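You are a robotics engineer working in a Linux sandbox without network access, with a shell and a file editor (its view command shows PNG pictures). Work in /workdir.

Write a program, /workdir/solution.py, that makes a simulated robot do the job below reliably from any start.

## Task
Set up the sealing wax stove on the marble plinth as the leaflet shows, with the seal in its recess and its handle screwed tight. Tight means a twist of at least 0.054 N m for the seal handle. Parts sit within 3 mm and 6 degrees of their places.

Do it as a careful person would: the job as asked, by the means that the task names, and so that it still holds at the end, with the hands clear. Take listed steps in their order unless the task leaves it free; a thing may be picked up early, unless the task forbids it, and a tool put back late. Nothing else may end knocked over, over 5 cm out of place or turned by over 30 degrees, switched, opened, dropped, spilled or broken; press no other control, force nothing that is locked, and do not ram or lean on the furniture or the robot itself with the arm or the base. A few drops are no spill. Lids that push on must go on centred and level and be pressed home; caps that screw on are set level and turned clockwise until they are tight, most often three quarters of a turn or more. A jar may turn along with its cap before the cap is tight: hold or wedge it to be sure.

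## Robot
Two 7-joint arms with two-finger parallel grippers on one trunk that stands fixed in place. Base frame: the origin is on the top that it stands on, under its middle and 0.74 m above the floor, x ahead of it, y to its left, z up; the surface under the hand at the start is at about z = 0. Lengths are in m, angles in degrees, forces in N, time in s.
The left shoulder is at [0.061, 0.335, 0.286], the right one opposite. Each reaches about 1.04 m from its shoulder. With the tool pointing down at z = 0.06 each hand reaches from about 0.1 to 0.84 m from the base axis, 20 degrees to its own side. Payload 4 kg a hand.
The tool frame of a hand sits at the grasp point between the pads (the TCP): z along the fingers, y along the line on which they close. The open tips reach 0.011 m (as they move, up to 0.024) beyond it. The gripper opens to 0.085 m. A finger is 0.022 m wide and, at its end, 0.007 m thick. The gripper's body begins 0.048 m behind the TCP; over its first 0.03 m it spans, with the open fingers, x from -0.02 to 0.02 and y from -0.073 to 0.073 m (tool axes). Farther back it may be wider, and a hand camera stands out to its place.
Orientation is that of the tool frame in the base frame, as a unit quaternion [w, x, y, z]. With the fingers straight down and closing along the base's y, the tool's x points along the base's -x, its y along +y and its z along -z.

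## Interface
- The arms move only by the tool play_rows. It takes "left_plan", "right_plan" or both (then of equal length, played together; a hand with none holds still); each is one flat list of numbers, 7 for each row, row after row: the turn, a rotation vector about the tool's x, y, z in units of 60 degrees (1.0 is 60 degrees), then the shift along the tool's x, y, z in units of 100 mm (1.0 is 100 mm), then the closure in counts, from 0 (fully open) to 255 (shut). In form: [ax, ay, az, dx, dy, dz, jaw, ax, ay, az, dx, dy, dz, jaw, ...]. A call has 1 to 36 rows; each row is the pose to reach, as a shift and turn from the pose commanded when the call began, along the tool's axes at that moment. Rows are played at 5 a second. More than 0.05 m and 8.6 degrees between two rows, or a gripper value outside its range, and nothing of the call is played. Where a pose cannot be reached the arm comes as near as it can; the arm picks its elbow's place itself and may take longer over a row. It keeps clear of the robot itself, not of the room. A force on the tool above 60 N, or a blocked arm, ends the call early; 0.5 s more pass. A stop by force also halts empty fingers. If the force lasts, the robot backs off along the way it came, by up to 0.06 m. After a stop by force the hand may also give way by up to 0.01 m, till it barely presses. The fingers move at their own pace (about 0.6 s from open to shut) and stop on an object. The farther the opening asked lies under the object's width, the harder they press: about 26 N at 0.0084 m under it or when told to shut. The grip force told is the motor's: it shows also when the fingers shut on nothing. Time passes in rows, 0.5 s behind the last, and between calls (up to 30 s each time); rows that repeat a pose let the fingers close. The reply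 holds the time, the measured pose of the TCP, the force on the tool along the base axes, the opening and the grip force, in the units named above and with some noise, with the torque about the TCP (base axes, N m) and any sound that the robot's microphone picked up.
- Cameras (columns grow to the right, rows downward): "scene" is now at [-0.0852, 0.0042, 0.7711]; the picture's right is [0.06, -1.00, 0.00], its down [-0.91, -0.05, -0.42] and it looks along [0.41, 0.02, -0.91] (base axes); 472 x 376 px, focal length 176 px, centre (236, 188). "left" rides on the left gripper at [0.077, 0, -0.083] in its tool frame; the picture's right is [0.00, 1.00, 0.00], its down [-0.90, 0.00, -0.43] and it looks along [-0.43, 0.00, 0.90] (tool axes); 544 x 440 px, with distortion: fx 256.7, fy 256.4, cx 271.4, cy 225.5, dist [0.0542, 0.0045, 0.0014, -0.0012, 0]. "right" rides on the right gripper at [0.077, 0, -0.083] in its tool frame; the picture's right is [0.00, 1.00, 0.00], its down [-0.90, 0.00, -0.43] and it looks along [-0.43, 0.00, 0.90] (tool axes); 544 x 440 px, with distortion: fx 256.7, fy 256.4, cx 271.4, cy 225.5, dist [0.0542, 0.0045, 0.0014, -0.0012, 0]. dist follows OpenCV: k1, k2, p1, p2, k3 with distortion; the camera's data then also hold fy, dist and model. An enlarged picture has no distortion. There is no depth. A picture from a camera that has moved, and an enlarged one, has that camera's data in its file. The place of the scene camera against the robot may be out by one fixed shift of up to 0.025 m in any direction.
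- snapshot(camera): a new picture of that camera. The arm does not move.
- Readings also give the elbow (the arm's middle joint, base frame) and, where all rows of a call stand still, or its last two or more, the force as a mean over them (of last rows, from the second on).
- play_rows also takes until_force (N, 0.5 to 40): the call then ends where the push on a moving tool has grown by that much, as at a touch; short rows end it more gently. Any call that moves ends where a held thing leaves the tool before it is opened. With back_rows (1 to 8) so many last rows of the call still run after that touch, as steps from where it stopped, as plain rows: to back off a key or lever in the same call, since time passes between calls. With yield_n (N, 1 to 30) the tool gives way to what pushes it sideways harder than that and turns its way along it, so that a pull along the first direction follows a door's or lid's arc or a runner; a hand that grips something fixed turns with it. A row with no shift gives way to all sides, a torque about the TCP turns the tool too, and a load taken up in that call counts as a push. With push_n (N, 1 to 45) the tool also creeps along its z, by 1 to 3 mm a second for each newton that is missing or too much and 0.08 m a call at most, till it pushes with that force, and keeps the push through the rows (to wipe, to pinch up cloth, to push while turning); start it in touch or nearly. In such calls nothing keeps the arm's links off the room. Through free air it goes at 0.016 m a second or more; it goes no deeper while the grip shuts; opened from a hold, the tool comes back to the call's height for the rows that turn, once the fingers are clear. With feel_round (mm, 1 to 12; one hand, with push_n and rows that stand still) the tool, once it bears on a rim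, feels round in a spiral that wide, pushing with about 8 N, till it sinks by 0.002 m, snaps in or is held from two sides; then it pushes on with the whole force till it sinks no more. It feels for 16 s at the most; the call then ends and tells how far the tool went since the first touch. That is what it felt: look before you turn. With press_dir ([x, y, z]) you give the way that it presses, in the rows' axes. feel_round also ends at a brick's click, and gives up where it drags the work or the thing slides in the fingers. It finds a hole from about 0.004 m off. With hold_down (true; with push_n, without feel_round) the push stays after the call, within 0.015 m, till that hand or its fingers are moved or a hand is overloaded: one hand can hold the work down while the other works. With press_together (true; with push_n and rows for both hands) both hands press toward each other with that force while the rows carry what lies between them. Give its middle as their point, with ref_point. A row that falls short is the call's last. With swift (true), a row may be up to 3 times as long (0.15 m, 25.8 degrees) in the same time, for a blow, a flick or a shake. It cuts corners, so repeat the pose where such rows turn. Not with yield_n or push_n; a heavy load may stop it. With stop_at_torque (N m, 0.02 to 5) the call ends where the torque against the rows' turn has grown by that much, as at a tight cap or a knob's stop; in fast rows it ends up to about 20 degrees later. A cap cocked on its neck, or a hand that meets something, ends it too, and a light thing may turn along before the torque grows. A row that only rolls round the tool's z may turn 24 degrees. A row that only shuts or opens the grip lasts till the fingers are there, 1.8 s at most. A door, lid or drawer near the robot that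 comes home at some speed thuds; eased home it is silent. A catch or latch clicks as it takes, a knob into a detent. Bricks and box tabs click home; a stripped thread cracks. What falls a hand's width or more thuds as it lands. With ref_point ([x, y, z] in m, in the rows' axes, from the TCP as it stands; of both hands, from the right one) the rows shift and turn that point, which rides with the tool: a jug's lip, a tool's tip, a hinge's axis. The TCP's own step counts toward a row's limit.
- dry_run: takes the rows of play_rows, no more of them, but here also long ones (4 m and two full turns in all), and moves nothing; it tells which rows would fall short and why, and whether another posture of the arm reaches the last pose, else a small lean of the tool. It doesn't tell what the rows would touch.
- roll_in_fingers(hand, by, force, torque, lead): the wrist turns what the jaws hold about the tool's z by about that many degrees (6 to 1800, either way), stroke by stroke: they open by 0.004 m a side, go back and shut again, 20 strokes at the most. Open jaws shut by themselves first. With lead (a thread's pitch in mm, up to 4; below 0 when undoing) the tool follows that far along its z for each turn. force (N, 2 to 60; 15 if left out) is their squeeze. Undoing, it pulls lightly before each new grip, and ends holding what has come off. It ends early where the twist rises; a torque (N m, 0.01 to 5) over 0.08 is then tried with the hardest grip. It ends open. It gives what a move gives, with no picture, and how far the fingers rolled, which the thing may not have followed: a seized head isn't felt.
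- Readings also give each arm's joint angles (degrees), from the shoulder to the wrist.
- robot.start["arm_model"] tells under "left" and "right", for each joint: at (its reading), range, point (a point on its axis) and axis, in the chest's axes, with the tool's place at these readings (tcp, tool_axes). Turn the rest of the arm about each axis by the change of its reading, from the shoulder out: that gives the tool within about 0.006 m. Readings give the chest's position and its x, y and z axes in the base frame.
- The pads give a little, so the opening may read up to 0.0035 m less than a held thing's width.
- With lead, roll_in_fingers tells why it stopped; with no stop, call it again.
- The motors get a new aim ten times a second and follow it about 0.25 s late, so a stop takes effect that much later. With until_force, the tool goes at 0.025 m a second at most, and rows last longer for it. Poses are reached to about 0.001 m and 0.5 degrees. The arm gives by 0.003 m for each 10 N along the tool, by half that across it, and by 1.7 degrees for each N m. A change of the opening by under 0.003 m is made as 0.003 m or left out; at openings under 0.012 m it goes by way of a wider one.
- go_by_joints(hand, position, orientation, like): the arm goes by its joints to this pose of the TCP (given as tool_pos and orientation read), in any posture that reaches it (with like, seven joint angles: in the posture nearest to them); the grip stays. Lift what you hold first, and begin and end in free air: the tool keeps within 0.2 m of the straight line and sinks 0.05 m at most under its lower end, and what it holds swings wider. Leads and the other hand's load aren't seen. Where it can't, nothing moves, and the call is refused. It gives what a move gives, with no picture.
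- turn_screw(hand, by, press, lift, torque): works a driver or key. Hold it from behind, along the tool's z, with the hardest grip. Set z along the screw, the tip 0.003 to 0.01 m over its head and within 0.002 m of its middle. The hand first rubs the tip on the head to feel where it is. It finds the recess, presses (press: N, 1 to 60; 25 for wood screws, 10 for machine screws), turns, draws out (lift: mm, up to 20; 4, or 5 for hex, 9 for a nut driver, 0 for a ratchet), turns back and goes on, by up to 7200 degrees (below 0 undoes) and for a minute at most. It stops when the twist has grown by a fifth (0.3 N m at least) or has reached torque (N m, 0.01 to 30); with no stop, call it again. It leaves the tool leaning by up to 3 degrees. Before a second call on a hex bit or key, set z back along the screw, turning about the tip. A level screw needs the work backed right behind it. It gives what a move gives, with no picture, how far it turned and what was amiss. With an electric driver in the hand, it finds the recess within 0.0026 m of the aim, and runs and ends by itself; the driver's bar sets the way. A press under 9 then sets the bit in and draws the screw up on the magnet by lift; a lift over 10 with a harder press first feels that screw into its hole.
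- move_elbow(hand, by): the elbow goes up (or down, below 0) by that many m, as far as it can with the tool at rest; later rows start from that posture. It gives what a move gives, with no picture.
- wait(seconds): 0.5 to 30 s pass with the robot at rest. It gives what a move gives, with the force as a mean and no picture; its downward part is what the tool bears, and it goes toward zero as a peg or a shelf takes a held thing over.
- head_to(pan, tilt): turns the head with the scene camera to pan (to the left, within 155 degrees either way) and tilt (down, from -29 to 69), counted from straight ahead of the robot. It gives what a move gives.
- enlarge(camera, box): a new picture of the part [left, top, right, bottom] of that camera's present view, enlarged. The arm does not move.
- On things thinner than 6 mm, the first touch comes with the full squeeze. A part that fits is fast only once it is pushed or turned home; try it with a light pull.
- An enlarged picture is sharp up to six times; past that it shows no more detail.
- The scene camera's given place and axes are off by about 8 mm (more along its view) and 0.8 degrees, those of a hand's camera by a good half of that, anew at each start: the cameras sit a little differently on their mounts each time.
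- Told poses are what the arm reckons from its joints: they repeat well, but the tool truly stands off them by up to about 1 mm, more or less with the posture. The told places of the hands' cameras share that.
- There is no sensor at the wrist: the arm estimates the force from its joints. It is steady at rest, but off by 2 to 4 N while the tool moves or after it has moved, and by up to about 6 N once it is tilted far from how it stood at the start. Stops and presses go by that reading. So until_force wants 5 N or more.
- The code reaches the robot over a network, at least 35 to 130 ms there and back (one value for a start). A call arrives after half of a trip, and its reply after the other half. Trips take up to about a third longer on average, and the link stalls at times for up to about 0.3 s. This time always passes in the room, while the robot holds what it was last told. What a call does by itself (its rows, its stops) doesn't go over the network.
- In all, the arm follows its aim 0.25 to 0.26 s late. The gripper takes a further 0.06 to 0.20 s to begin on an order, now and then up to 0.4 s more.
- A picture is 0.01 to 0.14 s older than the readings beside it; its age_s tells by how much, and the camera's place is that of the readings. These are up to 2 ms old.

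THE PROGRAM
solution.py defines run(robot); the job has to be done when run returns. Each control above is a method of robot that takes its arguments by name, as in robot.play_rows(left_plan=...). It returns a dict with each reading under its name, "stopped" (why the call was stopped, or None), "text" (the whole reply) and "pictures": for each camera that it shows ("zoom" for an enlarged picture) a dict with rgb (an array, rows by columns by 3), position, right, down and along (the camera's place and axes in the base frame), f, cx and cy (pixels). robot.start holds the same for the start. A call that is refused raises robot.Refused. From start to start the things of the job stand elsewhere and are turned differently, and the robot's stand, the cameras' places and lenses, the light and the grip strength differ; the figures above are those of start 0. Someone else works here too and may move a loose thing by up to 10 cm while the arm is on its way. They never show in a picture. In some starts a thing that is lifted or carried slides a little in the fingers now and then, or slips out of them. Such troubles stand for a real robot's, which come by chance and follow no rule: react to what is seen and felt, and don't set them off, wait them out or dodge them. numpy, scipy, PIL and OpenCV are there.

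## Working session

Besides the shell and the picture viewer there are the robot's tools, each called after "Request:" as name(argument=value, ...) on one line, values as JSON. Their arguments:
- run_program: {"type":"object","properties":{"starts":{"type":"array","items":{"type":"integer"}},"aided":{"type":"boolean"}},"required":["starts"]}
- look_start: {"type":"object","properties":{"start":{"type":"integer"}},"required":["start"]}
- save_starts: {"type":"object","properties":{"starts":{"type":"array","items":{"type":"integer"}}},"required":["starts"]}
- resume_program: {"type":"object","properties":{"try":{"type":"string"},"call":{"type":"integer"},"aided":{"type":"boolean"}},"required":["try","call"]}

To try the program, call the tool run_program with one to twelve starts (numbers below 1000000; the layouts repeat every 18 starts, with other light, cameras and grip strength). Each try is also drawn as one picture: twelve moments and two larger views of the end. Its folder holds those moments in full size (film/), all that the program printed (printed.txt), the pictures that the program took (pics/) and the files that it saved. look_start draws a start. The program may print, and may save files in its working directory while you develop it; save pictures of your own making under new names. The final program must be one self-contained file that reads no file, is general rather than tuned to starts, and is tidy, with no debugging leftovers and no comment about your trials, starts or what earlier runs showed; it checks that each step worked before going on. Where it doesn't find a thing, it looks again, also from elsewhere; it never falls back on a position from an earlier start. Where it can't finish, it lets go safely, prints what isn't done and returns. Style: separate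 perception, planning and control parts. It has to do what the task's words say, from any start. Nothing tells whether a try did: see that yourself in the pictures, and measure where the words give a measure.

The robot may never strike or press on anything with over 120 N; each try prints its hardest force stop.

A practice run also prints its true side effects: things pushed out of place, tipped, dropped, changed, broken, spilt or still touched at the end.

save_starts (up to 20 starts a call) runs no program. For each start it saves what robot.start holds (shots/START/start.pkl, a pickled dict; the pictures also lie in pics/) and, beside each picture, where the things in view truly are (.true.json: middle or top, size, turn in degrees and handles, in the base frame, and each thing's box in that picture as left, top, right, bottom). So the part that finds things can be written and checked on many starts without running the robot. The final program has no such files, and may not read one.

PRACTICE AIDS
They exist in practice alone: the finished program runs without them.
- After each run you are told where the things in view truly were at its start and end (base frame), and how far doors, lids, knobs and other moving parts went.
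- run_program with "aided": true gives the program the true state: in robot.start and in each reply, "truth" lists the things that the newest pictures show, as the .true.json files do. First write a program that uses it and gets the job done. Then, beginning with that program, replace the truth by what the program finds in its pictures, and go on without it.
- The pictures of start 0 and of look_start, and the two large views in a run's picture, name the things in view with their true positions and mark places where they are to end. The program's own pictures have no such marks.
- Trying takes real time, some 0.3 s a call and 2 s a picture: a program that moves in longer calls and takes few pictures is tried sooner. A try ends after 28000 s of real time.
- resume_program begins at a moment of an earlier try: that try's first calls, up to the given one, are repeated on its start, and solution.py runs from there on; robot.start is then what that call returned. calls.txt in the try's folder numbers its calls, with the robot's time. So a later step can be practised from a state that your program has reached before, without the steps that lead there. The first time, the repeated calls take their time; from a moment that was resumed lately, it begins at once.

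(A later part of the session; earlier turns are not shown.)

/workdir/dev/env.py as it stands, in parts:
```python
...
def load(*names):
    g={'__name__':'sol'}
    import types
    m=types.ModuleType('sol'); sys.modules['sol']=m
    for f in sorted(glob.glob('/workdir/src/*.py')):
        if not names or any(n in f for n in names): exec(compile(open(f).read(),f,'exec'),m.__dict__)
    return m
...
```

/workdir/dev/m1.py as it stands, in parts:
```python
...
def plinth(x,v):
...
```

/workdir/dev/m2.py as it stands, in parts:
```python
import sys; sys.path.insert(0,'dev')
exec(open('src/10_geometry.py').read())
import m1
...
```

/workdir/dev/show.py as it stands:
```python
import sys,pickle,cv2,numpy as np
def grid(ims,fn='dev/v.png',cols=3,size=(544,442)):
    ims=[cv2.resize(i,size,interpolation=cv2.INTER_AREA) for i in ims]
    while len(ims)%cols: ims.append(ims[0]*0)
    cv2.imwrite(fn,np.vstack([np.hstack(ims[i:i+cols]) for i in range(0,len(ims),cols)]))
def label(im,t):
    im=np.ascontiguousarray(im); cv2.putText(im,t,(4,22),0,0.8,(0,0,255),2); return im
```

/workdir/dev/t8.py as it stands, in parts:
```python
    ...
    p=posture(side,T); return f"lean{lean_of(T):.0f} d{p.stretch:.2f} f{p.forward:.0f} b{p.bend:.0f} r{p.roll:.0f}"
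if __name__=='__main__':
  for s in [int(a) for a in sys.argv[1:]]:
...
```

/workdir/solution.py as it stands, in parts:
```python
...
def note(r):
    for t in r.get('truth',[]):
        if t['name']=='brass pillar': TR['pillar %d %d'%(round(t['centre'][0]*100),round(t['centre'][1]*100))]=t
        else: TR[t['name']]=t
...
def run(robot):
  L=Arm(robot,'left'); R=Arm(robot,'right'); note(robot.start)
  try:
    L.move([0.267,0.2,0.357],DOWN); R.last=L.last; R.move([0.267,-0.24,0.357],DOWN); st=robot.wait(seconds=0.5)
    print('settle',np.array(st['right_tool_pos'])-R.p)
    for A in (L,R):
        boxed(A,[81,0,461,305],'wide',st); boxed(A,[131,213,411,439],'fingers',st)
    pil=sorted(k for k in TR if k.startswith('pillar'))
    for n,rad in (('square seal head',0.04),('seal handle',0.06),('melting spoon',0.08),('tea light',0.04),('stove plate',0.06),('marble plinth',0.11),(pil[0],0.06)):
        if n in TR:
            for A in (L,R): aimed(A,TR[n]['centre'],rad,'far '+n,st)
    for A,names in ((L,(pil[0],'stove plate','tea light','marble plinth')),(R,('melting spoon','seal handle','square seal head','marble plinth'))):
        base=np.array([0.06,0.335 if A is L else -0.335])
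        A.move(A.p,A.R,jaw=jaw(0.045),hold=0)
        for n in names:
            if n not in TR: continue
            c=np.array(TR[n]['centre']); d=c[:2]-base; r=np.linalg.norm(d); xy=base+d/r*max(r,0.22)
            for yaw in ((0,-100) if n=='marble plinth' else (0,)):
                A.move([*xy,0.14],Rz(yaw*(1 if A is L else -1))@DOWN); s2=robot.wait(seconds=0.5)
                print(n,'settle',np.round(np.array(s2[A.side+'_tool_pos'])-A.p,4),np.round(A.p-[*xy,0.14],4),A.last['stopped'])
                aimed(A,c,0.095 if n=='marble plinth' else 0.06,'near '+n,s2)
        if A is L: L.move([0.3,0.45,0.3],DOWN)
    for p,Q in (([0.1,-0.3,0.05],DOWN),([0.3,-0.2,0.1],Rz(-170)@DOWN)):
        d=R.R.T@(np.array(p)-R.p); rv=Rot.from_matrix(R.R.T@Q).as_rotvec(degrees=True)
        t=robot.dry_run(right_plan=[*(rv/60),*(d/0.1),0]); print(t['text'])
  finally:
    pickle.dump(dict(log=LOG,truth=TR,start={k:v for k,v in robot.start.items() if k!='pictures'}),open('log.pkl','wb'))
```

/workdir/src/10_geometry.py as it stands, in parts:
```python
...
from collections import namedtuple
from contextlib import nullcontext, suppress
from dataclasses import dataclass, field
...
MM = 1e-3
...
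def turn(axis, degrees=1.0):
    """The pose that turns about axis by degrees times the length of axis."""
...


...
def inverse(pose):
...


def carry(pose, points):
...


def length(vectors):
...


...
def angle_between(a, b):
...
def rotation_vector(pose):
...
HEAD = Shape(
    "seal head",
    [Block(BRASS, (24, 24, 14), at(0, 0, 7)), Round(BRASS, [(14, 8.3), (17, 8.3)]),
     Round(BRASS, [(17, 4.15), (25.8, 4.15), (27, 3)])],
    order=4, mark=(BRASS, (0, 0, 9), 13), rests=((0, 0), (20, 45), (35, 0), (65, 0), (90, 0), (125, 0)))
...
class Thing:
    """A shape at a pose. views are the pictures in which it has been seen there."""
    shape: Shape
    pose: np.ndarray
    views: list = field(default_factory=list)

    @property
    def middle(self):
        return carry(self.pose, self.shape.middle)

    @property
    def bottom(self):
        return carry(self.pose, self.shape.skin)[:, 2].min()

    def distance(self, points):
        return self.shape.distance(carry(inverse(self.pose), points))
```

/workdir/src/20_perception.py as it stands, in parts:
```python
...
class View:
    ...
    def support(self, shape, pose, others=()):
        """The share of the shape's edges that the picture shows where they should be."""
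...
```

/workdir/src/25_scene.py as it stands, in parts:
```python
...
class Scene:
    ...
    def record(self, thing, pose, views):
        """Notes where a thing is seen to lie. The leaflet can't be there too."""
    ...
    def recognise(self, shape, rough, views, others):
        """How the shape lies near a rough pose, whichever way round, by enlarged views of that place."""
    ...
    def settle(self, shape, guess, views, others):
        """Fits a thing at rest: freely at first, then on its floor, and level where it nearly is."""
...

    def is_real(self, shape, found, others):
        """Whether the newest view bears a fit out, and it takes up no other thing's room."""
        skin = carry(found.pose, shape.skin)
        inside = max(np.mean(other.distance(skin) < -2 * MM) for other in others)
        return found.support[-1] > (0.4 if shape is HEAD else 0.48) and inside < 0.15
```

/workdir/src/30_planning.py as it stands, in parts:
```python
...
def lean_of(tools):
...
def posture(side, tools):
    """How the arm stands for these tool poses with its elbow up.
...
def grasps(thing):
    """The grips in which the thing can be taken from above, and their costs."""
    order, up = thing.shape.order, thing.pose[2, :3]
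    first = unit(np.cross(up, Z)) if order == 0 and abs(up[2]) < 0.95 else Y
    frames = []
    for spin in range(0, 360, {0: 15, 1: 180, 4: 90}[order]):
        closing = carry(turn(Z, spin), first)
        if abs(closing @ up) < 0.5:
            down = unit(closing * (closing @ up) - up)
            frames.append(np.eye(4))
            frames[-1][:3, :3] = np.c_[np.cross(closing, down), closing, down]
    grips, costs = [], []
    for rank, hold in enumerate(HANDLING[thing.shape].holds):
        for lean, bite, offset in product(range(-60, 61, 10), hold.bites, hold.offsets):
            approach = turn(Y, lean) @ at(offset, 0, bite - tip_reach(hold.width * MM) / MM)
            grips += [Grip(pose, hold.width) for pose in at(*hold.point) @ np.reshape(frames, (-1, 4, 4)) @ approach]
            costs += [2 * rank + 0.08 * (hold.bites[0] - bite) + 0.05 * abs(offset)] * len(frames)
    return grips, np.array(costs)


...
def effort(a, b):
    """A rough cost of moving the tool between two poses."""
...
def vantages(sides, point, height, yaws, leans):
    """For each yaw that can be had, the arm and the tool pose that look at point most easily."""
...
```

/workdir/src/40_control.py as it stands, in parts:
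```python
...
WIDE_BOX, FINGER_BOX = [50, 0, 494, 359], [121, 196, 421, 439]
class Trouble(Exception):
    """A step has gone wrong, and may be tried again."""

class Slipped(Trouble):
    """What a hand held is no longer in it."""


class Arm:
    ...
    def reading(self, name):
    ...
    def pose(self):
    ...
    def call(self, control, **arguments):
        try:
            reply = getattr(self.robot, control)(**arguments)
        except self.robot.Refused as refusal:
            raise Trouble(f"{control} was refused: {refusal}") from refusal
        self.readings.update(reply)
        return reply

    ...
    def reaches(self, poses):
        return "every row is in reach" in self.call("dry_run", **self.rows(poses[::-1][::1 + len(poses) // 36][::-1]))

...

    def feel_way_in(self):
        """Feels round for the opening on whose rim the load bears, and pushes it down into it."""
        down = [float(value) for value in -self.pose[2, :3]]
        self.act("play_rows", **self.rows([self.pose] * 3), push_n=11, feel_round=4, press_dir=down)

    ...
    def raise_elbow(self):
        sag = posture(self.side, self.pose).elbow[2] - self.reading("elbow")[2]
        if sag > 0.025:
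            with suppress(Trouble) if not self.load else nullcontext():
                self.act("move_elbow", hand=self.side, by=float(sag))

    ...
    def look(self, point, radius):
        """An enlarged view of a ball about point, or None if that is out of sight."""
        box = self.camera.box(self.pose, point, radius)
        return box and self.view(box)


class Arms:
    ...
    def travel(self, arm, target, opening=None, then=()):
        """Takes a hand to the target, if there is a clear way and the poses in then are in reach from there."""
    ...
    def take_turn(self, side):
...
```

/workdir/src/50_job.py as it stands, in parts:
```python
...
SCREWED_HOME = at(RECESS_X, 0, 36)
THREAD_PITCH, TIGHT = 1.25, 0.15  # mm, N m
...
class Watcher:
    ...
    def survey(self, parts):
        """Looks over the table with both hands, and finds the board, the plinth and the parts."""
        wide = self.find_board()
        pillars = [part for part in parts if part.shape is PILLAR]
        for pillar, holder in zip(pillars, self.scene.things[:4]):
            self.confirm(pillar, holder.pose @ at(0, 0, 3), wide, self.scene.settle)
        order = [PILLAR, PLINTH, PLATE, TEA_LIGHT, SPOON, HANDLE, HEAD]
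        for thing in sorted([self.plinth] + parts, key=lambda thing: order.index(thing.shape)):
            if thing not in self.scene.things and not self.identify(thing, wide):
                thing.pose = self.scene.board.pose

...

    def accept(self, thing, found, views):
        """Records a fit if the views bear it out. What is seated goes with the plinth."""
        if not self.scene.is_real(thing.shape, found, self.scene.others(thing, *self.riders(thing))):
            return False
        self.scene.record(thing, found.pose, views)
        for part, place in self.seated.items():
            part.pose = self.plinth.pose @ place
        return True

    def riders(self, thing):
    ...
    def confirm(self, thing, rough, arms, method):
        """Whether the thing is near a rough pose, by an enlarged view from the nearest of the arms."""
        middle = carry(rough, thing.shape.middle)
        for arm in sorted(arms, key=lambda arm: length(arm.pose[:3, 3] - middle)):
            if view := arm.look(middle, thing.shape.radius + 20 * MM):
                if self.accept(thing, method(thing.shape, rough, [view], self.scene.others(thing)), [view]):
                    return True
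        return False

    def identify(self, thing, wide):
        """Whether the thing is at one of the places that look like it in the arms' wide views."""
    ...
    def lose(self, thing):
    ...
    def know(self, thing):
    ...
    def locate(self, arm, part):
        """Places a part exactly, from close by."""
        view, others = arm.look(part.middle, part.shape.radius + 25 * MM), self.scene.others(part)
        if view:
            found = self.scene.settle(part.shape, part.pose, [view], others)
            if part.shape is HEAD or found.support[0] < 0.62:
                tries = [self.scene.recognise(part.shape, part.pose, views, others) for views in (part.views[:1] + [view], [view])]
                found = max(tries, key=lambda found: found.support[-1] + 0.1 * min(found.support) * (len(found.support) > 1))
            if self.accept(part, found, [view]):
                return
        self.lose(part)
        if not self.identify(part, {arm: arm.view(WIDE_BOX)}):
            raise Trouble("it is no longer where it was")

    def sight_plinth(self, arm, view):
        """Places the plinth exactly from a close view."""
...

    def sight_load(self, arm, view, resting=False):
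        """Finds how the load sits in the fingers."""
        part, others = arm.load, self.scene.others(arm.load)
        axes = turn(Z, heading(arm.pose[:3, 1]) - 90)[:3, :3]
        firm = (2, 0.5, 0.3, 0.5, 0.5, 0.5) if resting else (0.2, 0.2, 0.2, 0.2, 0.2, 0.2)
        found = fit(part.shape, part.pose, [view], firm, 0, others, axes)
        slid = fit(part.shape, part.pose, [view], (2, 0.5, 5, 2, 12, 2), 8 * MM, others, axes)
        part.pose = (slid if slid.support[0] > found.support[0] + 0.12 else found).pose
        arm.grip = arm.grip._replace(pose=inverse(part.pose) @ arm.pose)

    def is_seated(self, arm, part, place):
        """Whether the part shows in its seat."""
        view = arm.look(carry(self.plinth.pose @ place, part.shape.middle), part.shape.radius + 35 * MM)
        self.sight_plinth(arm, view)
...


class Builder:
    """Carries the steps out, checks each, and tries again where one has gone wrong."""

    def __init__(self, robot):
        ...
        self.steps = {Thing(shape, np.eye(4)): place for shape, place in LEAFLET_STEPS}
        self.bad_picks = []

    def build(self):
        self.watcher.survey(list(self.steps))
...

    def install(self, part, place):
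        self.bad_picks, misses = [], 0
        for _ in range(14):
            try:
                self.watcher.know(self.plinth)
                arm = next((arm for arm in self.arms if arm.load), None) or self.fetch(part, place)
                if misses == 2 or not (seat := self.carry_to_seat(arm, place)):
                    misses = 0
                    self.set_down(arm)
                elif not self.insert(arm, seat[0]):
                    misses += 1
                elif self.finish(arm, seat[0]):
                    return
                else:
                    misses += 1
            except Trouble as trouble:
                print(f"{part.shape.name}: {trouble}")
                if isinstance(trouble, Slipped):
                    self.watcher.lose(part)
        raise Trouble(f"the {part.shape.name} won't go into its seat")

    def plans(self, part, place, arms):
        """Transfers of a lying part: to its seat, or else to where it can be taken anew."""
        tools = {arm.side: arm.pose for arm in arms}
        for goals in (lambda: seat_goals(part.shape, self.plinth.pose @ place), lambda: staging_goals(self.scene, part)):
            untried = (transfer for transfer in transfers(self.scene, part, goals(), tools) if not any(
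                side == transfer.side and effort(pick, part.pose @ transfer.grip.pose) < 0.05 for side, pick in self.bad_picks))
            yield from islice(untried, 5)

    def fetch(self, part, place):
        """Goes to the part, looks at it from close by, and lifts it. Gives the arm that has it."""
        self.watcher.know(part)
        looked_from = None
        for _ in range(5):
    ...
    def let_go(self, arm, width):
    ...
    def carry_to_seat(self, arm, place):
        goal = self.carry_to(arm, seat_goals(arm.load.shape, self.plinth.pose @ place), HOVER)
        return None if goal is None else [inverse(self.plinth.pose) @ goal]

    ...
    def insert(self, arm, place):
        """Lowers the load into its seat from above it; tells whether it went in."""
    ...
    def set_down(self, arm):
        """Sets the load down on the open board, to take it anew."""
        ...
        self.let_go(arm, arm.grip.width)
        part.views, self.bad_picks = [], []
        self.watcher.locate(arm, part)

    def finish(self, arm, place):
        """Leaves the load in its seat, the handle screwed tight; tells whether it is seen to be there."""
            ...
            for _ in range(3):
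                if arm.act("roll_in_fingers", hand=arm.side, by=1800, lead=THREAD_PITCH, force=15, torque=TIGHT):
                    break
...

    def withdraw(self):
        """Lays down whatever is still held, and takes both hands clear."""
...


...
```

```bash
cd /workdir && python - <<'E'
p='src/10_geometry.py'; s=open(p).read()
s=s.replace("from contextlib import nullcontext, suppress","from contextlib import suppress")
open(p,'w').write(s)
p='src/30_planning.py'; s=open(p).read()
s=s.replace('''    return grips, np.array(costs)
''','''    behind_fingers = [max(0, -carry(inverse(grip.pose), thing.shape.middle)[0]) for grip in grips]
    return grips, np.array(costs) + 40 * np.array(behind_fingers)
''')
open(p,'w').write(s)
p='src/40_control.py'; s=open(p).read()
s=s.replace('''class Slipped(Trouble):''','''class Refusal(Trouble):
    """The robot wouldn't take a call."""


class Slipped(Trouble):''')
s=s.replace('''raise Trouble(f"{control} was refused''','''raise Refusal(f"{control} was refused''')
s=s.replace("with suppress(Trouble) if not self.load else nullcontext():","with suppress(Refusal):")
s=s.replace('''        """An enlarged view of a ball about point, or None if that is out of sight."""
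        box = self.camera.box(self.pose, point, radius)
        return box and self.view(box)
''','''        """An enlarged view of a ball about point; a wide one if that is out of sight."""
        return self.view(self.camera.box(self.pose, point, radius) or WIDE_BOX)
''')
open(p,'w').write(s)
p='src/50_job.py'; s=open(p).read()
s=s.replace('''        middle = carry(rough, thing.shape.middle)
        for arm in sorted(arms, key=lambda arm: length(arm.pose[:3, 3] - middle)):
            if view := arm.look(middle, thing.shape.radius + 20 * MM):
                if self.accept''','''        middle, radius = carry(rough, thing.shape.middle), thing.shape.radius + 20 * MM
        for arm in sorted(arms, key=lambda arm: length(arm.pose[:3, 3] - middle)):
            if box := arm.camera.box(arm.pose, middle, radius):
                view = arm.view(box)
                if self.accept''')
a=s.index("        if view:\n            found = self.scene.settle(part.shape"); b=s.index("        self.lose(part)\n        if not self.identify(part")
s=s[:a]+'''        found = self.scene.settle(part.shape, part.pose, [view], others)
        if part.shape is HEAD or found.support[0] < 0.62:
            found = self.scene.recognise(part.shape, part.pose, part.views[:1] + [view], others)
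            if part.views and min(found.support) < 0.4:
                found = self.scene.recognise(part.shape, part.pose, [view], others)
        if self.accept(part, found, [view]):
            return
'''+s[b:]
s=s.replace('''                if misses == 2 or not (seat := self.carry_to_seat(arm, place)):
                    misses = 0
                    self.set_down(arm)
                elif not self.insert(arm, seat[0]):
                    misses += 1
                elif self.finish(arm, seat[0]):
                    return
''','''                seat = self.carry_to_seat(arm, place) if misses < 2 else None
                if seat is None:
                    misses = 0
                    self.set_down(arm)
                elif self.insert(arm, seat) and self.finish(arm, seat):
                    return
''')
s=s.replace("else [inverse(self.plinth.pose) @ goal]","else inverse(self.plinth.pose) @ goal")
open(p,'w').write(s)
E
cat > dev/hooks.py <<'E'


# ---------------------------------------------------------------- development hooks
import pickle as _pickle, time as _time, traceback as _tb
_LOG, _TRACE, _ST = [], [], dict(depth=0, t=0.0, truth=[], fits=[], pics=0)
_NAMES = {'plinth': 'marble plinth', 'pillar': 'brass pillar', 'plate': 'stove plate', 'spoon': 'melting spoon', 'seal head': 'square seal head'}
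_SHORT_ROLL = __SHORT_ROLL__
def _say(text):
    _TRACE.append(f"{_ST['t']:6.1f} c{len(_LOG):<3d} p{_ST['pics']:<3d}" + ' ' * _ST['depth'] + text)
def _r(v, n=1): return str([round(float(x), n) for x in np.ravel(v)]).replace(' ', '')
class _Recorder:
    def __init__(s, robot): s._r, s.start, s.Refused = robot, robot.start, robot.Refused
    def __getattr__(s, name):
        def call(**kw):
            if name == 'roll_in_fingers' and _SHORT_ROLL: kw['by'] = 100
            try: r = getattr(s._r, name)(**kw)
            except s.Refused as e:
                _LOG.append((name, kw, str(e))); _say(f'REFUSED {name} {e}'); raise
            k = dict(r)
            if k.get('pictures'): k['pictures'] = {n: {a: b for a, b in p.items() if a != 'rgb'} for n, p in k['pictures'].items()}
            _ST['pics'] += name == 'enlarge'
            _LOG.append((name, kw, k)); _ST['t'] = r.get('time_s', _ST['t']); _ST['truth'] = r.get('truth', _ST['truth'])
            if name == 'dry_run' and 'every row is in reach' not in r: _say('DRY ' + r['text'][:230].replace('\n', ' '))
            if r.get('stopped') and 'changed by as much' not in r['stopped']: _say(f"STOP {name} {r['stopped'][:150]}")
            for key in r:
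                if 'sound' in key or 'heard' in key: _say(f'SOUND {key} {r[key]}')
            if name == 'roll_in_fingers': _say(f"rolled {r.get('fingers rolled')} strokes {r.get('strokes')}")
            if name == 'move_elbow': _say(f"elbow {kw}")
            return r
        return call
def _truth(thing):
    c = [t for t in _ST['truth'] if t['name'] == _NAMES.get(thing.shape.name, thing.shape.name)]
    if not c: return ''
    t = min(c, key=lambda t: length(np.array(t['centre']) - thing.middle))
    return f" err{_r((thing.middle - t['centre']) / MM)} tilt {angle_between(thing.pose[:3, 2], Z):.0f}/{t['tilt']}"
def _delta(shape, a, b):
    return f"d{_r((carry(b, shape.middle) - carry(a, shape.middle)) / MM)} r{_r(rotation_vector(b @ inverse(a)))}"
def _name(a): return a.shape.name if isinstance(a, Thing) else a.side if isinstance(a, Arm) else None
def _wrap(cls, name, after=None, before=None, enter=False):
    f = getattr(cls, name)
    def g(self, *a, **k):
        head = name + '(' + ','.join(filter(None, map(_name, a))) + ')'
        pre = before(self, *a, **k) if before else None
        if enter: _say(head)
        _ST['depth'] += enter; t0 = _time.process_time()
        try: r = f(self, *a, **k)
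        except Trouble as e:
            if not getattr(e, 'told', 0): _say(f'{head} TROUBLE {e}'); e.told = 1
            raise
        finally: _ST['depth'] -= enter
        if after: _say(f'{head} {after(self, r, pre, *a, **k)}' + (f' cpu{_time.process_time() - t0:.1f}' if _time.process_time() - t0 > 1.5 else ''))
        return r
    setattr(cls, name, g)
_fit, _calibrate = fit, calibrate
def fit(*a, **k):
    r = _fit(*a, **k); _ST['fits'] = _ST['fits'][-3:] + [r]; return r
def calibrate(*a):
    r = _calibrate(*a); d = inverse(CAMERA_MOUNT) @ r[0]; _say(f'calibrate {_r(d[:3, 3] / MM)} {_r(rotation_vector(d), 2)} {r[1]:.2f}'); return r
def _pd(side, T):
    p = posture(side, T); return f"{_r(T[:3, 3] / MM, 0)} lean{lean_of(T):.0f} d{p.stretch:.2f} f{p.forward:.0f} b{p.bend:.0f} r{p.roll:.0f}"
_wrap(Scene, 'find_board', lambda s, r, p, *a: f'{r:.2f} {_r(s.board.pose[:3, 3] / MM)}')
_wrap(Watcher, 'accept', lambda s, r, p, th, found, views: f"{'ok' if r else 'NO'} s{_r(found.support, 2)} " + (_delta(th.shape, p, found.pose) if p is not None else _r(carry(found.pose, th.shape.middle) / MM)) + _truth(Thing(th.shape, found.pose)),
      lambda s, th, *a: th.pose.copy() if th in s.scene.things else None)
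_wrap(Watcher, 'sight_load', lambda s, r, p, arm, *a, **k: f"s{_r([f.support[0] for f in _ST['fits'][-2:]], 2)} {_delta(arm.load.shape, p, arm.load.pose)} loose {_delta(arm.load.shape, p, _ST['fits'][-1].pose)} gap{arm.gap / MM:.1f}" + _truth(arm.load), lambda s, arm, *a, **k: arm.load.pose.copy())
_wrap(Watcher, 'is_seated', lambda s, r, p, arm, part, place: f"{'ok' if r else 'NO'} s{_r(_ST['fits'][-1].support, 2)} {_delta(part.shape, s.plinth.pose @ place, part.pose)}" + _truth(part))
_wrap(Arms, 'travel', lambda s, r, p, arm, target, *a, **k: f"{'ok' if r else 'NO'} {_pd(arm.side, target)} q{_r(arm.reading('joint angles'), 0)}")
_wrap(Arm, 'creep', lambda s, r, p, via, target, *a: f"{'ok' if r else 'NO'} left{_r((s.pose - target)[:3, 3] / MM)}")
_wrap(Arm, 'feel_way_in', lambda s, r, p: f"went{_r((s.pose - p)[:3, 3] / MM)}", lambda s: s.pose)
for _n in ('search', 'identify', 'locate'): _wrap(Watcher, _n, enter=True)
for _n in ('install', 'fetch', 'insert', 'set_down', 'finish', 'withdraw'): _wrap(Builder, _n, enter=True)
_run = run
def run(robot):
    start = {k: v for k, v in robot.start.items() if k != 'pictures'}
    try: _run(_Recorder(robot))
    except Exception: _say(_tb.format_exc()); print(_tb.format_exc()[-600:])
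    finally:
        _say(f'END cpu {_time.process_time():.0f}')
        if not getattr(robot, 'replay', 0):
            _pickle.dump((start, _LOG), open('log.pkl', 'wb')); open('trace.txt', 'w').write('\n'.join(_TRACE) + '\n')
E
cat > dev/build.py <<'E'
import sys,glob
mode=sys.argv[1] if len(sys.argv)>1 else 'dev'
s=''.join(open(f).read() for f in sorted(glob.glob('/workdir/src/*.py')))
if mode!='final': s+=open('/workdir/dev/hooks.py').read().replace('__SHORT_ROLL__',str(mode=='short'))
open('/workdir/solution.py','w').write(s); compile(s,'solution.py','exec'); print(mode,len(s.splitlines()),'lines')
E
cat > dev/replay.py <<'E'
"""python dev/replay.py RUN [src]: runs the program of that try (or the present sources) on its recorded replies"""
import sys,glob,pickle,cv2,types,numpy as np
class Done(BaseException): pass
class Replay:
    replay=1
    class Refused(Exception): pass
    def __init__(s,run,stop=None):
        s.start,s.log=pickle.load(open(f'/workdir/runs/{run}/log.pkl','rb')); s.k=0; s.p=0; s.stop=stop
        s.pics=sorted(glob.glob(f'/workdir/runs/{run}/pics/*_zoom.png'))
    def __getattr__(s,name):
        def call(**kw):
            if s.k>=len(s.log) or s.k==s.stop: raise Done('end')
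            n,k,r=s.log[s.k]; s.k+=1
            if n!=name: raise Done(f'call {s.k}: recorded {n}, asked {name}')
            if isinstance(r,str): raise s.Refused(r)
            r=dict(r)
            if n=='enlarge':
                r['pictures']={'zoom':dict(r['pictures']['zoom'],rgb=cv2.imread(s.pics[s.p])[...,::-1].copy())}; s.p+=1
            return r
        return call
def module(run=None):
    m=types.ModuleType('sol'); sys.modules['sol']=m
    if run: exec(compile(open(f'/workdir/runs/{run}/solution.py').read(),'solution.py','exec'),m.__dict__)
    else:
        for f in sorted(glob.glob('/workdir/src/*.py'))+['/workdir/dev/hooks.py']: exec(compile(open(f).read().replace('__SHORT_ROLL__','False'),f,'exec'),m.__dict__)
    return m
def play(m,run,stop=None):
    try: m.run(Replay(run,stop))
    except Done as e: print('replay ended:',e)
if __name__=='__main__':
    m=module(None if len(sys.argv)>2 else sys.argv[1]); play(m,sys.argv[1]); print('\n'.join(m._TRACE))
E
python dev/build.py short && python -m pyflakes solution.py 2>/dev/null | head
```

```text
short 1671 lines
```

Request:
run_program(starts=[0,1], aided=true)

```text
start 0: the program ran to its end; ended at 156 s after 104 calls; force stops 0; side effects: none; picture: runs/013_start0/film.png
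truly, at the start (base frame, m): marble plinth middle [0.335, 0.036, 0.026], turned 160.0 degrees; tea light middle [0.25, 0.219, 0.019], turned 139.0 degrees; brass pillar middle [0.26, 0.275, 0.046], turned -90.0 degrees; brass pillar middle [0.33, 0.275, 0.046], turned -90.0 degrees; stove plate middle [0.36, 0.195, 0.027], turned -90.0 degrees; melting spoon middle [0.356, -0.285, 0.024], turned -109.0 degrees; square seal head middle [0.188, -0.261, 0.014], turned 88.0 degrees; seal handle middle [0.147, -0.047, 0.013], turned -99.0 degrees; blue project board middle [0.34, 0.035, 0.012], turned -90.0 degrees; wax stove leaflet middle [0.612, -0.038, 0.133], turned -89.0 degrees; towel middle [0.315, 0.658, 0.008], its own corners [[0.434, 0.808, 0.003], [0.252, 0.822, 0.001], [0.238, 0.507, 0.001], [0.368, 0.501, 0.001]], 44% lying open
truly, at the end (base frame, m): marble plinth middle [0.335, 0.036, 0.026], turned 160.0 degrees; tea light middle [0.368, 0.023, 0.043], turned 143.0 degrees; brass pillar middle [0.33, 0.335, 0.046], turned -90.0 degrees; brass pillar middle [0.33, 0.275, 0.046], turned -90.0 degrees; stove plate middle [0.36, 0.195, 0.027], turned -90.0 degrees; melting spoon middle [0.356, -0.285, 0.024], turned -109.0 degrees; square seal head middle [0.188, -0.261, 0.014], turned 88.0 degrees; seal handle middle [0.147, -0.047, 0.013], turned -99.0 degrees; towel middle [0.315, 0.658, 0.008], its own corners [[0.434, 0.808, 0.003], [0.252, 0.822, 0.001], [0.238, 0.507, 0.001], [0.368, 0.501, 0.001]], 44% lying open
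pillar: the plinth is no longer where it was
pillar: it is no longer where it was
pillar: no hand can get at it
pillar: no hand can get at it
pillar: no hand can get at it
pillar: no hand can get at it
pillar: no hand can get at it
pillar: no hand can get at it
pillar: no hand can get at it
pillar: no hand can get at it
pillar: no hand can get at it
pillar: no hand can get at it
pillar: no hand can get at it
pillar: no hand can get at it
Stopped: the pillar won't go into its seat
Not in place: pillar, pillar, pillar, plate, spoon, seal head, seal handle

start 1: the program ran to its end; ended at 345 s after 247 calls; force stops 0; side effects: none; picture: runs/013_start1/film.png
truly, at the start (base frame, m): marble plinth middle [0.355, -0.088, 0.026], turned -19.0 degrees; tea light middle [0.208, 0.042, 0.019], turned 45.0 degrees; brass pillar middle [0.26, 0.235, 0.046], turned -90.0 degrees; brass pillar middle [0.26, 0.175, 0.046], turned -90.0 degrees; brass pillar middle [0.33, 0.235, 0.046], turned -90.0 degrees; brass pillar middle [0.33, 0.175, 0.046], turned -90.0 degrees; stove plate middle [0.36, 0.095, 0.027], turned -90.0 degrees; melting spoon middle [0.394, -0.325, 0.024], turned -31.0 degrees; square seal head middle [0.205, -0.23, 0.025], turned -61.0 degrees; seal handle middle [0.236, -0.321, 0.024], turned 142.0 degrees; wax stove leaflet middle [0.605, -0.097, 0.133], turned -90.0 degrees; blue project board middle [0.34, -0.065, 0.012], turned -90.0 degrees
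truly, at the end (base frame, m): marble plinth middle [0.355, -0.088, 0.026], turned -19.0 degrees; tea light middle [0.323, -0.077, 0.043], turned 44.0 degrees; brass pillar middle [0.308, -0.05, 0.059], turned -94.0 degrees; brass pillar middle [0.295, -0.09, 0.059], turned -94.0 degrees; brass pillar middle [0.335, -0.103, 0.059], turned -94.0 degrees; brass pillar middle [0.348, -0.063, 0.059], turned -93.0 degrees; stove plate middle [0.321, -0.077, 0.087], turned -109.0 degrees; melting spoon middle [0.289, -0.065, 0.094], turned -18.0 degrees; square seal head middle [0.404, -0.105, 0.043], turned -21.0 degrees; seal handle middle [0.404, -0.105, 0.089], turned -42.0 degrees; towel middle [0.315, 0.558, 0.008], its own corners [[0.434, 0.708, 0.003], [0.252, 0.722, 0.001], [0.238, 0.407, 0.001], [0.367, 0.402, 0.001]], 44% lying open
seal handle: it is no longer where it was
The stove is set up and the seal's handle is tight.
```

```bash
cd /workdir; cut -c1-190 runs/013_start1/trace.txt
```

```text
cut: runs/013_start1/trace.txt: No such file or directory
```

```bash
cd /workdir && cut -c1-190 runs/013_start0/trace.txt | grep -v "fetch\|^$" | tail -n +14 | head -70
```

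```text
cut: runs/013_start0/trace.txt: No such file or directory
```

```bash
cd /workdir && ls -la runs/013_start1 runs/013_start0; cat runs/013_start1/printed.txt; ls runs/013_start1/pics | tail -3; find / -name "trace.txt" 2>/dev/null
```

```text
runs/013_start0:
total 1152
drwxr-xr-x  4 agent agent    4096 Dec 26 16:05 .
drwxr-xr-x 34 agent agent    4096 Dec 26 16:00 ..
-rw-r--r--  1 agent agent    1987 Jan  1  1970 calls.txt
drwxr-xr-x  2 agent agent    4096 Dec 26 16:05 film
-rw-r--r--  1 agent agent 1066159 Jan  1  1970 film.png
drwxr-xr-x  2 agent agent    4096 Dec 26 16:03 pics
-rw-r--r--  1 agent agent     560 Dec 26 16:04 printed.txt
-rw-r--r--  1 agent agent   82156 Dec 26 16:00 solution.py

runs/013_start1:
total 1176
drwxr-xr-x  4 agent agent    4096 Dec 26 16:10 .
drwxr-xr-x 34 agent agent    4096 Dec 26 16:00 ..
-rw-r--r--  1 agent agent    5056 Jan  1  1970 calls.txt
drwxr-xr-x  2 agent agent    4096 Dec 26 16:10 film
-rw-r--r--  1 agent agent 1086095 Jan  1  1970 film.png
drwxr-xr-x  2 agent agent    4096 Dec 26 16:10 pics
-rw-r--r--  1 agent agent      94 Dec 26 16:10 printed.txt
-rw-r--r--  1 agent agent   82156 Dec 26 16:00 solution.py
seal handle: it is no longer where it was
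The stove is set up and the seal's handle is tight.
272_zoom.png
282_zoom.json
282_zoom.png
```

View /workdir/runs/013_start0/film.png

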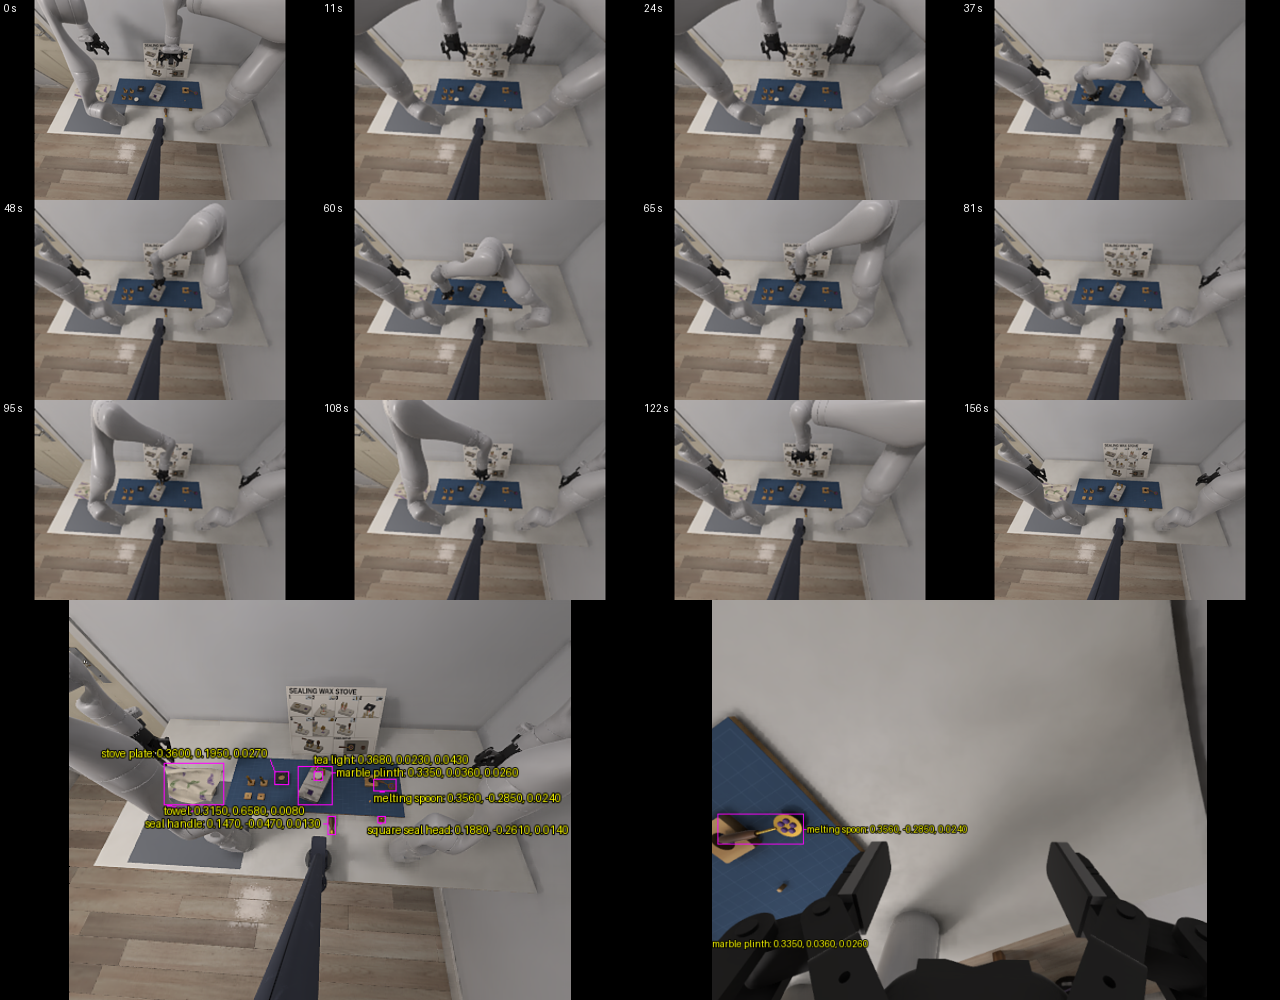

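```bash
cd /workdir && sed -i "s/if not getattr(robot, 'replay', 0):/if type(robot).__name__ != 'Replay':/" dev/hooks.py && cat > dev/sheet.py <<'E'
"""python dev/sheet.py RUN first last: the enlargements first..last (counted from 1)"""
import sys,glob,cv2
from show import *
fs=sorted(glob.glob(f'/workdir/runs/{sys.argv[1]}/pics/*_zoom.png'))
ks=[int(a) for a in sys.argv[2].split(',')] if ',' in sys.argv[2] else range(int(sys.argv[2]),min(int(sys.argv[3]),len(fs))+1)
ims=[label(cv2.imread(fs[k-1]),str(k)) for k in ks]
grid(ims,'/workdir/dev/v.png',cols=4 if len(ims)>6 else 3,size=(400,325) if len(ims)>6 else (544,442))
E
ls runs/013_start0/pics/*zoom.png | wc -l; python dev/sheet.py 013_start0 17 36
```

```text
39
```

View /workdir/dev/v.png

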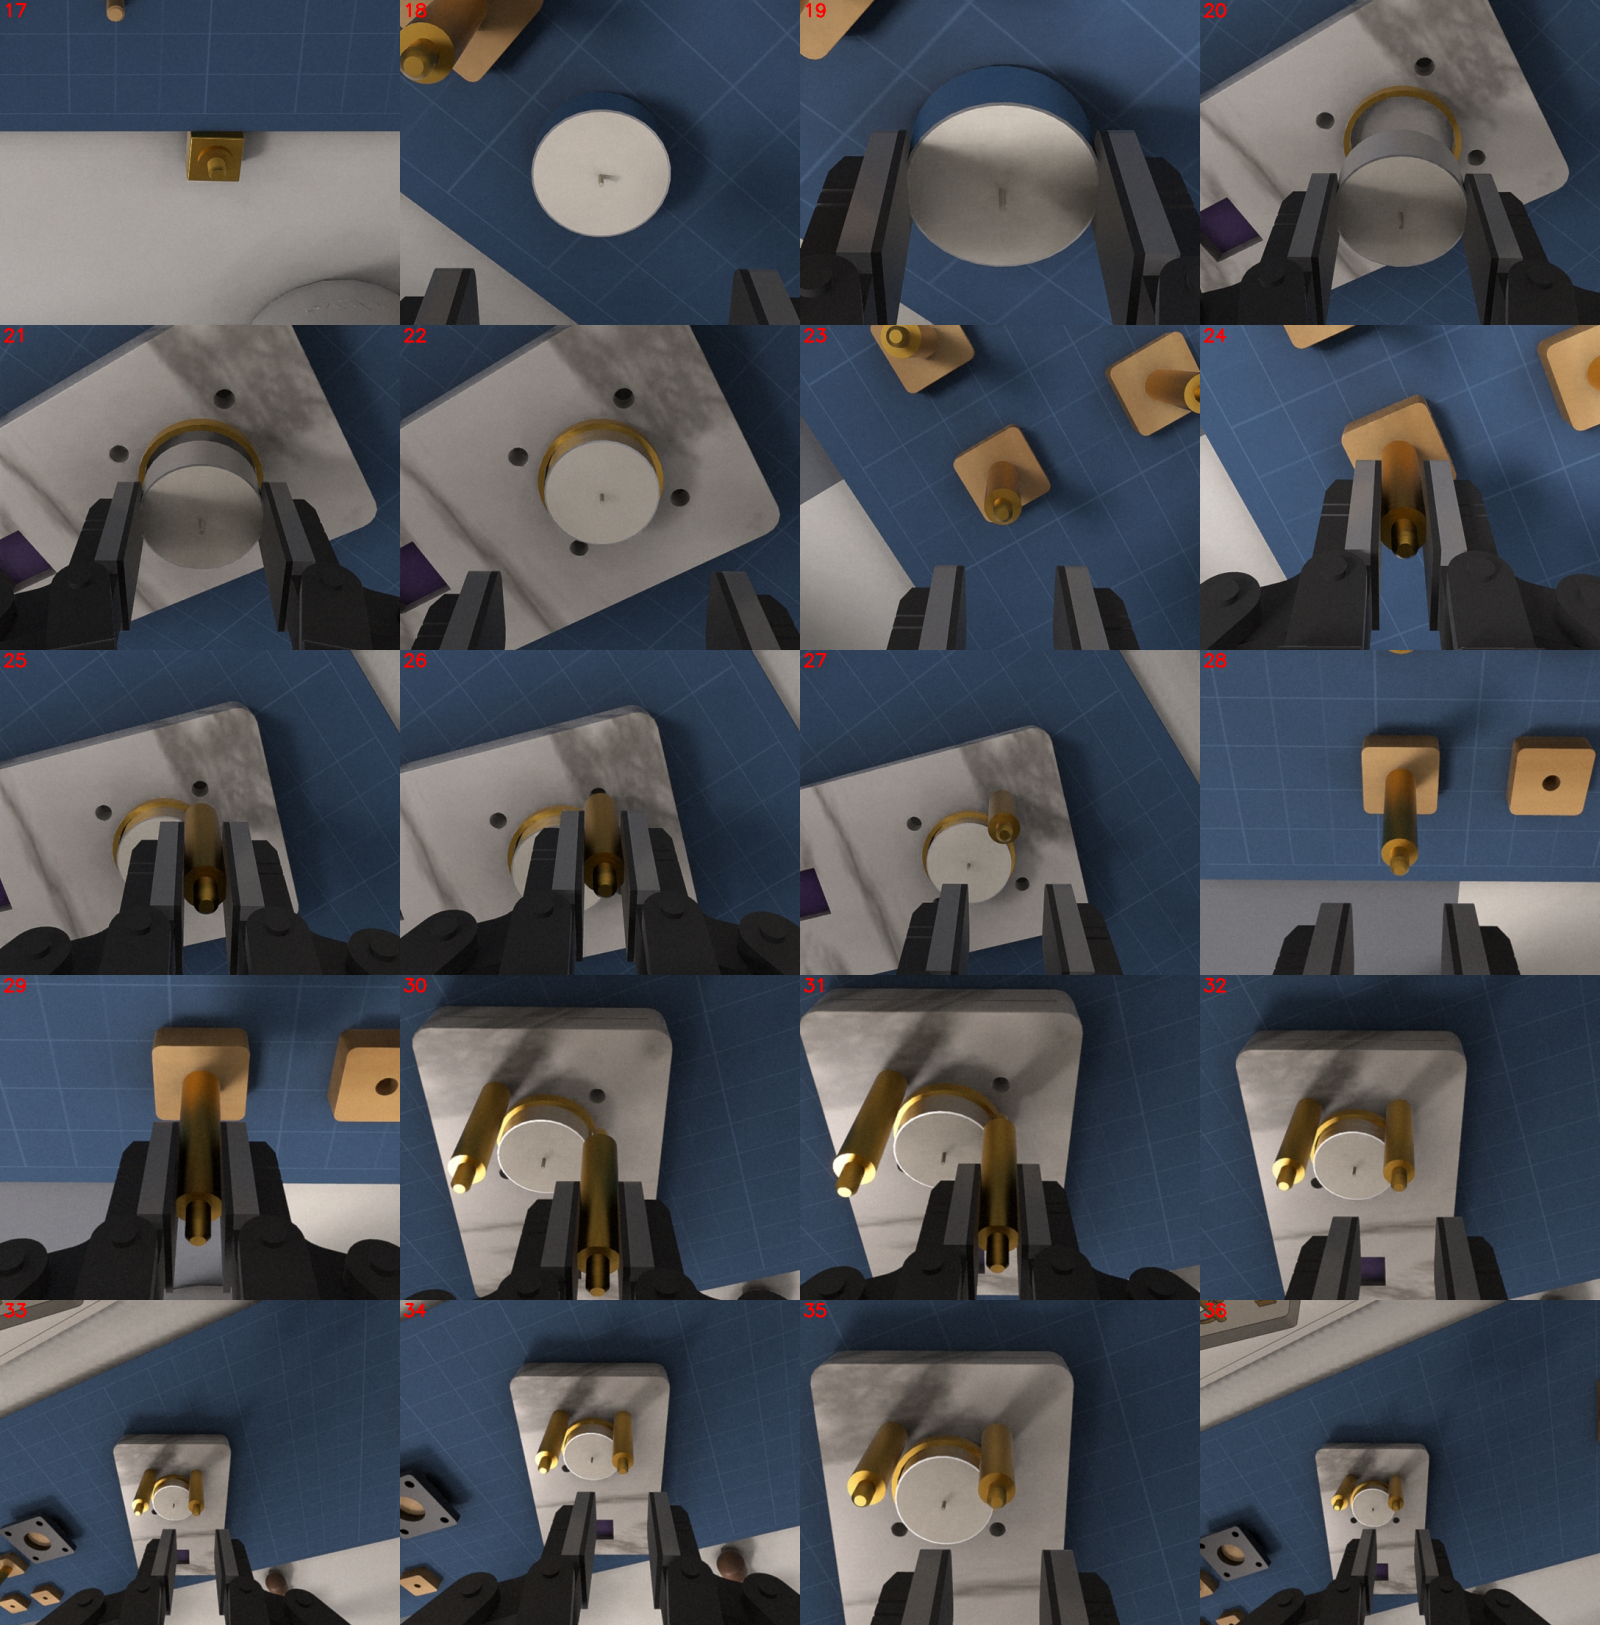

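```bash
cd /workdir && python - <<'E'
p='src/50_job.py'; s=open(p).read()
a=s.index("    def is_seated("); b=s.index("class Builder:")
s=s[:a]+'''    def observers(self, point):
        """Gives an arm that sees the point from close by, and then one from each other side in turn."""
        yield from [arm for arm in self.arms if length(arm.pose[:3, 3] - point) < 0.14]
        for side, tool in vantages(SHOULDERS, point, point[2] + 0.19, (90, -90, 0, 180), (0, 15)):
            arm = self.arms.take_turn(side)
            if self.arms.travel(arm, tool, WIDE_OPEN):
                yield arm

    def is_seated(self, part):
        """Whether a part shows in its seat, at the first look or the second. If not, it counts as loose again."""
        views, others = [], self.scene.others(part)
        for arm in islice(self.observers(part.middle), 2):
            views.append(arm.look(part.middle, part.shape.radius + 35 * MM))
            self.sight_plinth(arm, views[-1])
            found = fit(part.shape, part.pose, views[-1:], (2, 2, 1, 4, 4, 4), 5 * MM, others)
            axes = slice(0 if part.shape.order else 2, 3)
            turned = angle_between(found.pose[:3, axes].T, part.pose[:3, axes].T).max()
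            off = length(carry(found.pose, part.shape.middle) - part.middle)
            if found.support[0] > 0.3 and off < 2 * MM and turned < 4.5:
                return True
        del self.seated[part]
        if views:
            self.scene.record(part, fit(part.shape, part.pose, views, (6, 6, 6, 12, 12, 12), 8 * MM, others).pose, views)
        return False


'''+s[b:]
a=s.index("    def install("); b=s.index("    def plans(")
s=s[:a]+'''    def install(self, part, place):
        self.bad_picks, self.misses = [], 0
        for _ in range(14):
            try:
                self.watcher.know(self.plinth)
                if part not in self.seated:
                    self.bring(part, place)
                if part in self.seated and self.watcher.is_seated(part):
                    return
            except Trouble as trouble:
                print(f"{part.shape.name}: {trouble}")
                if isinstance(trouble, Slipped):
                    self.watcher.lose(part)
        self.seated.pop(part, None)
        raise Trouble(f"the {part.shape.name} won't go into its seat")

    def bring(self, part, place):
        """One try at the seat. A part that is held badly for it, or has missed it twice, is set down instead."""
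        arm = next((arm for arm in self.arms if arm.load), None) or self.fetch(part, place)
        place = self.carry_to_seat(arm, place) if self.misses < 2 else None
        if place is None:
            self.set_down(arm)
            return
        self.misses += 1
        if self.insert(arm, place):
            width, arm.load = arm.grip.width, None
            self.seated[part] = place
            if part.shape is HANDLE:
                self.screw_in(arm, part)
            part.pose = self.plinth.pose @ self.seated[part]
            self.let_go(arm, width)

'''+s[b:]
a=s.index("    def finish("); b=s.index("    def withdraw(")
s=s[:a]+'''    def screw_in(self, arm, handle):
        for _ in range(3):
            if arm.act("roll_in_fingers", hand=arm.side, by=1800, lead=THREAD_PITCH, force=15, torque=TIGHT):
                break
        self.seated[handle] = SCREWED_HOME

'''+s[b:]
s=s.replace("part.views, self.bad_picks = [], []","part.views, self.bad_picks, self.misses = [], [], 0")
s=s.replace("        self.bad_picks = []\n\n","        self.bad_picks, self.misses = [], 0\n\n")
s=s.replace('''    def accept(self, thing, found, views):
        """Records a fit if the views bear it out. What is seated goes with the plinth."""
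        if not self.scene.is_real(thing.shape, found, self.scene.others(thing, *self.riders(thing))):
            return False
''','''    def accept(self, thing, found, views):
        """Records a fit if the views bear it out, for which less will do where the thing was expected."""
        expected = thing in self.scene.things and effort(thing.pose, found.pose) < 0.012
        if not self.scene.is_real(thing.shape, found, self.scene.others(thing, *self.riders(thing)), expected):
            return False
''')
open(p,'w').write(s)
p='src/25_scene.py'; s=open(p).read()
s=s.replace("def is_real(self, shape, found, others):","def is_real(self, shape, found, others, expected):")
s=s.replace("(0.4 if shape is HEAD else 0.48)","(0.28 if expected else 0.4 if shape is HEAD else 0.48)")
open(p,'w').write(s)
p='dev/hooks.py'; s=open(p).read()
s=s.replace('''_wrap(Watcher, 'is_seated', lambda s, r, p, arm, part, place: f"{'ok' if r else 'NO'} s{_r(_ST['fits'][-1].support, 2)} {_delta(part.shape, s.plinth.pose @ place, part.pose)}" + _truth(part))''',
'''_wrap(Watcher, 'is_seated', lambda s, r, p, part: f"{'ok' if r else 'NO'} s{_r(_ST['fits'][-1].support, 2)} {_delta(part.shape, s.plinth.pose @ p, _ST['fits'][-1].pose)}" + _truth(part), lambda s, part: s.seated[part])''')
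s=s.replace("'set_down', 'finish', 'withdraw'","'set_down', 'screw_in', 'withdraw'")
open(p,'w').write(s)
E
python dev/build.py short
```

```text
short 1688 lines
```

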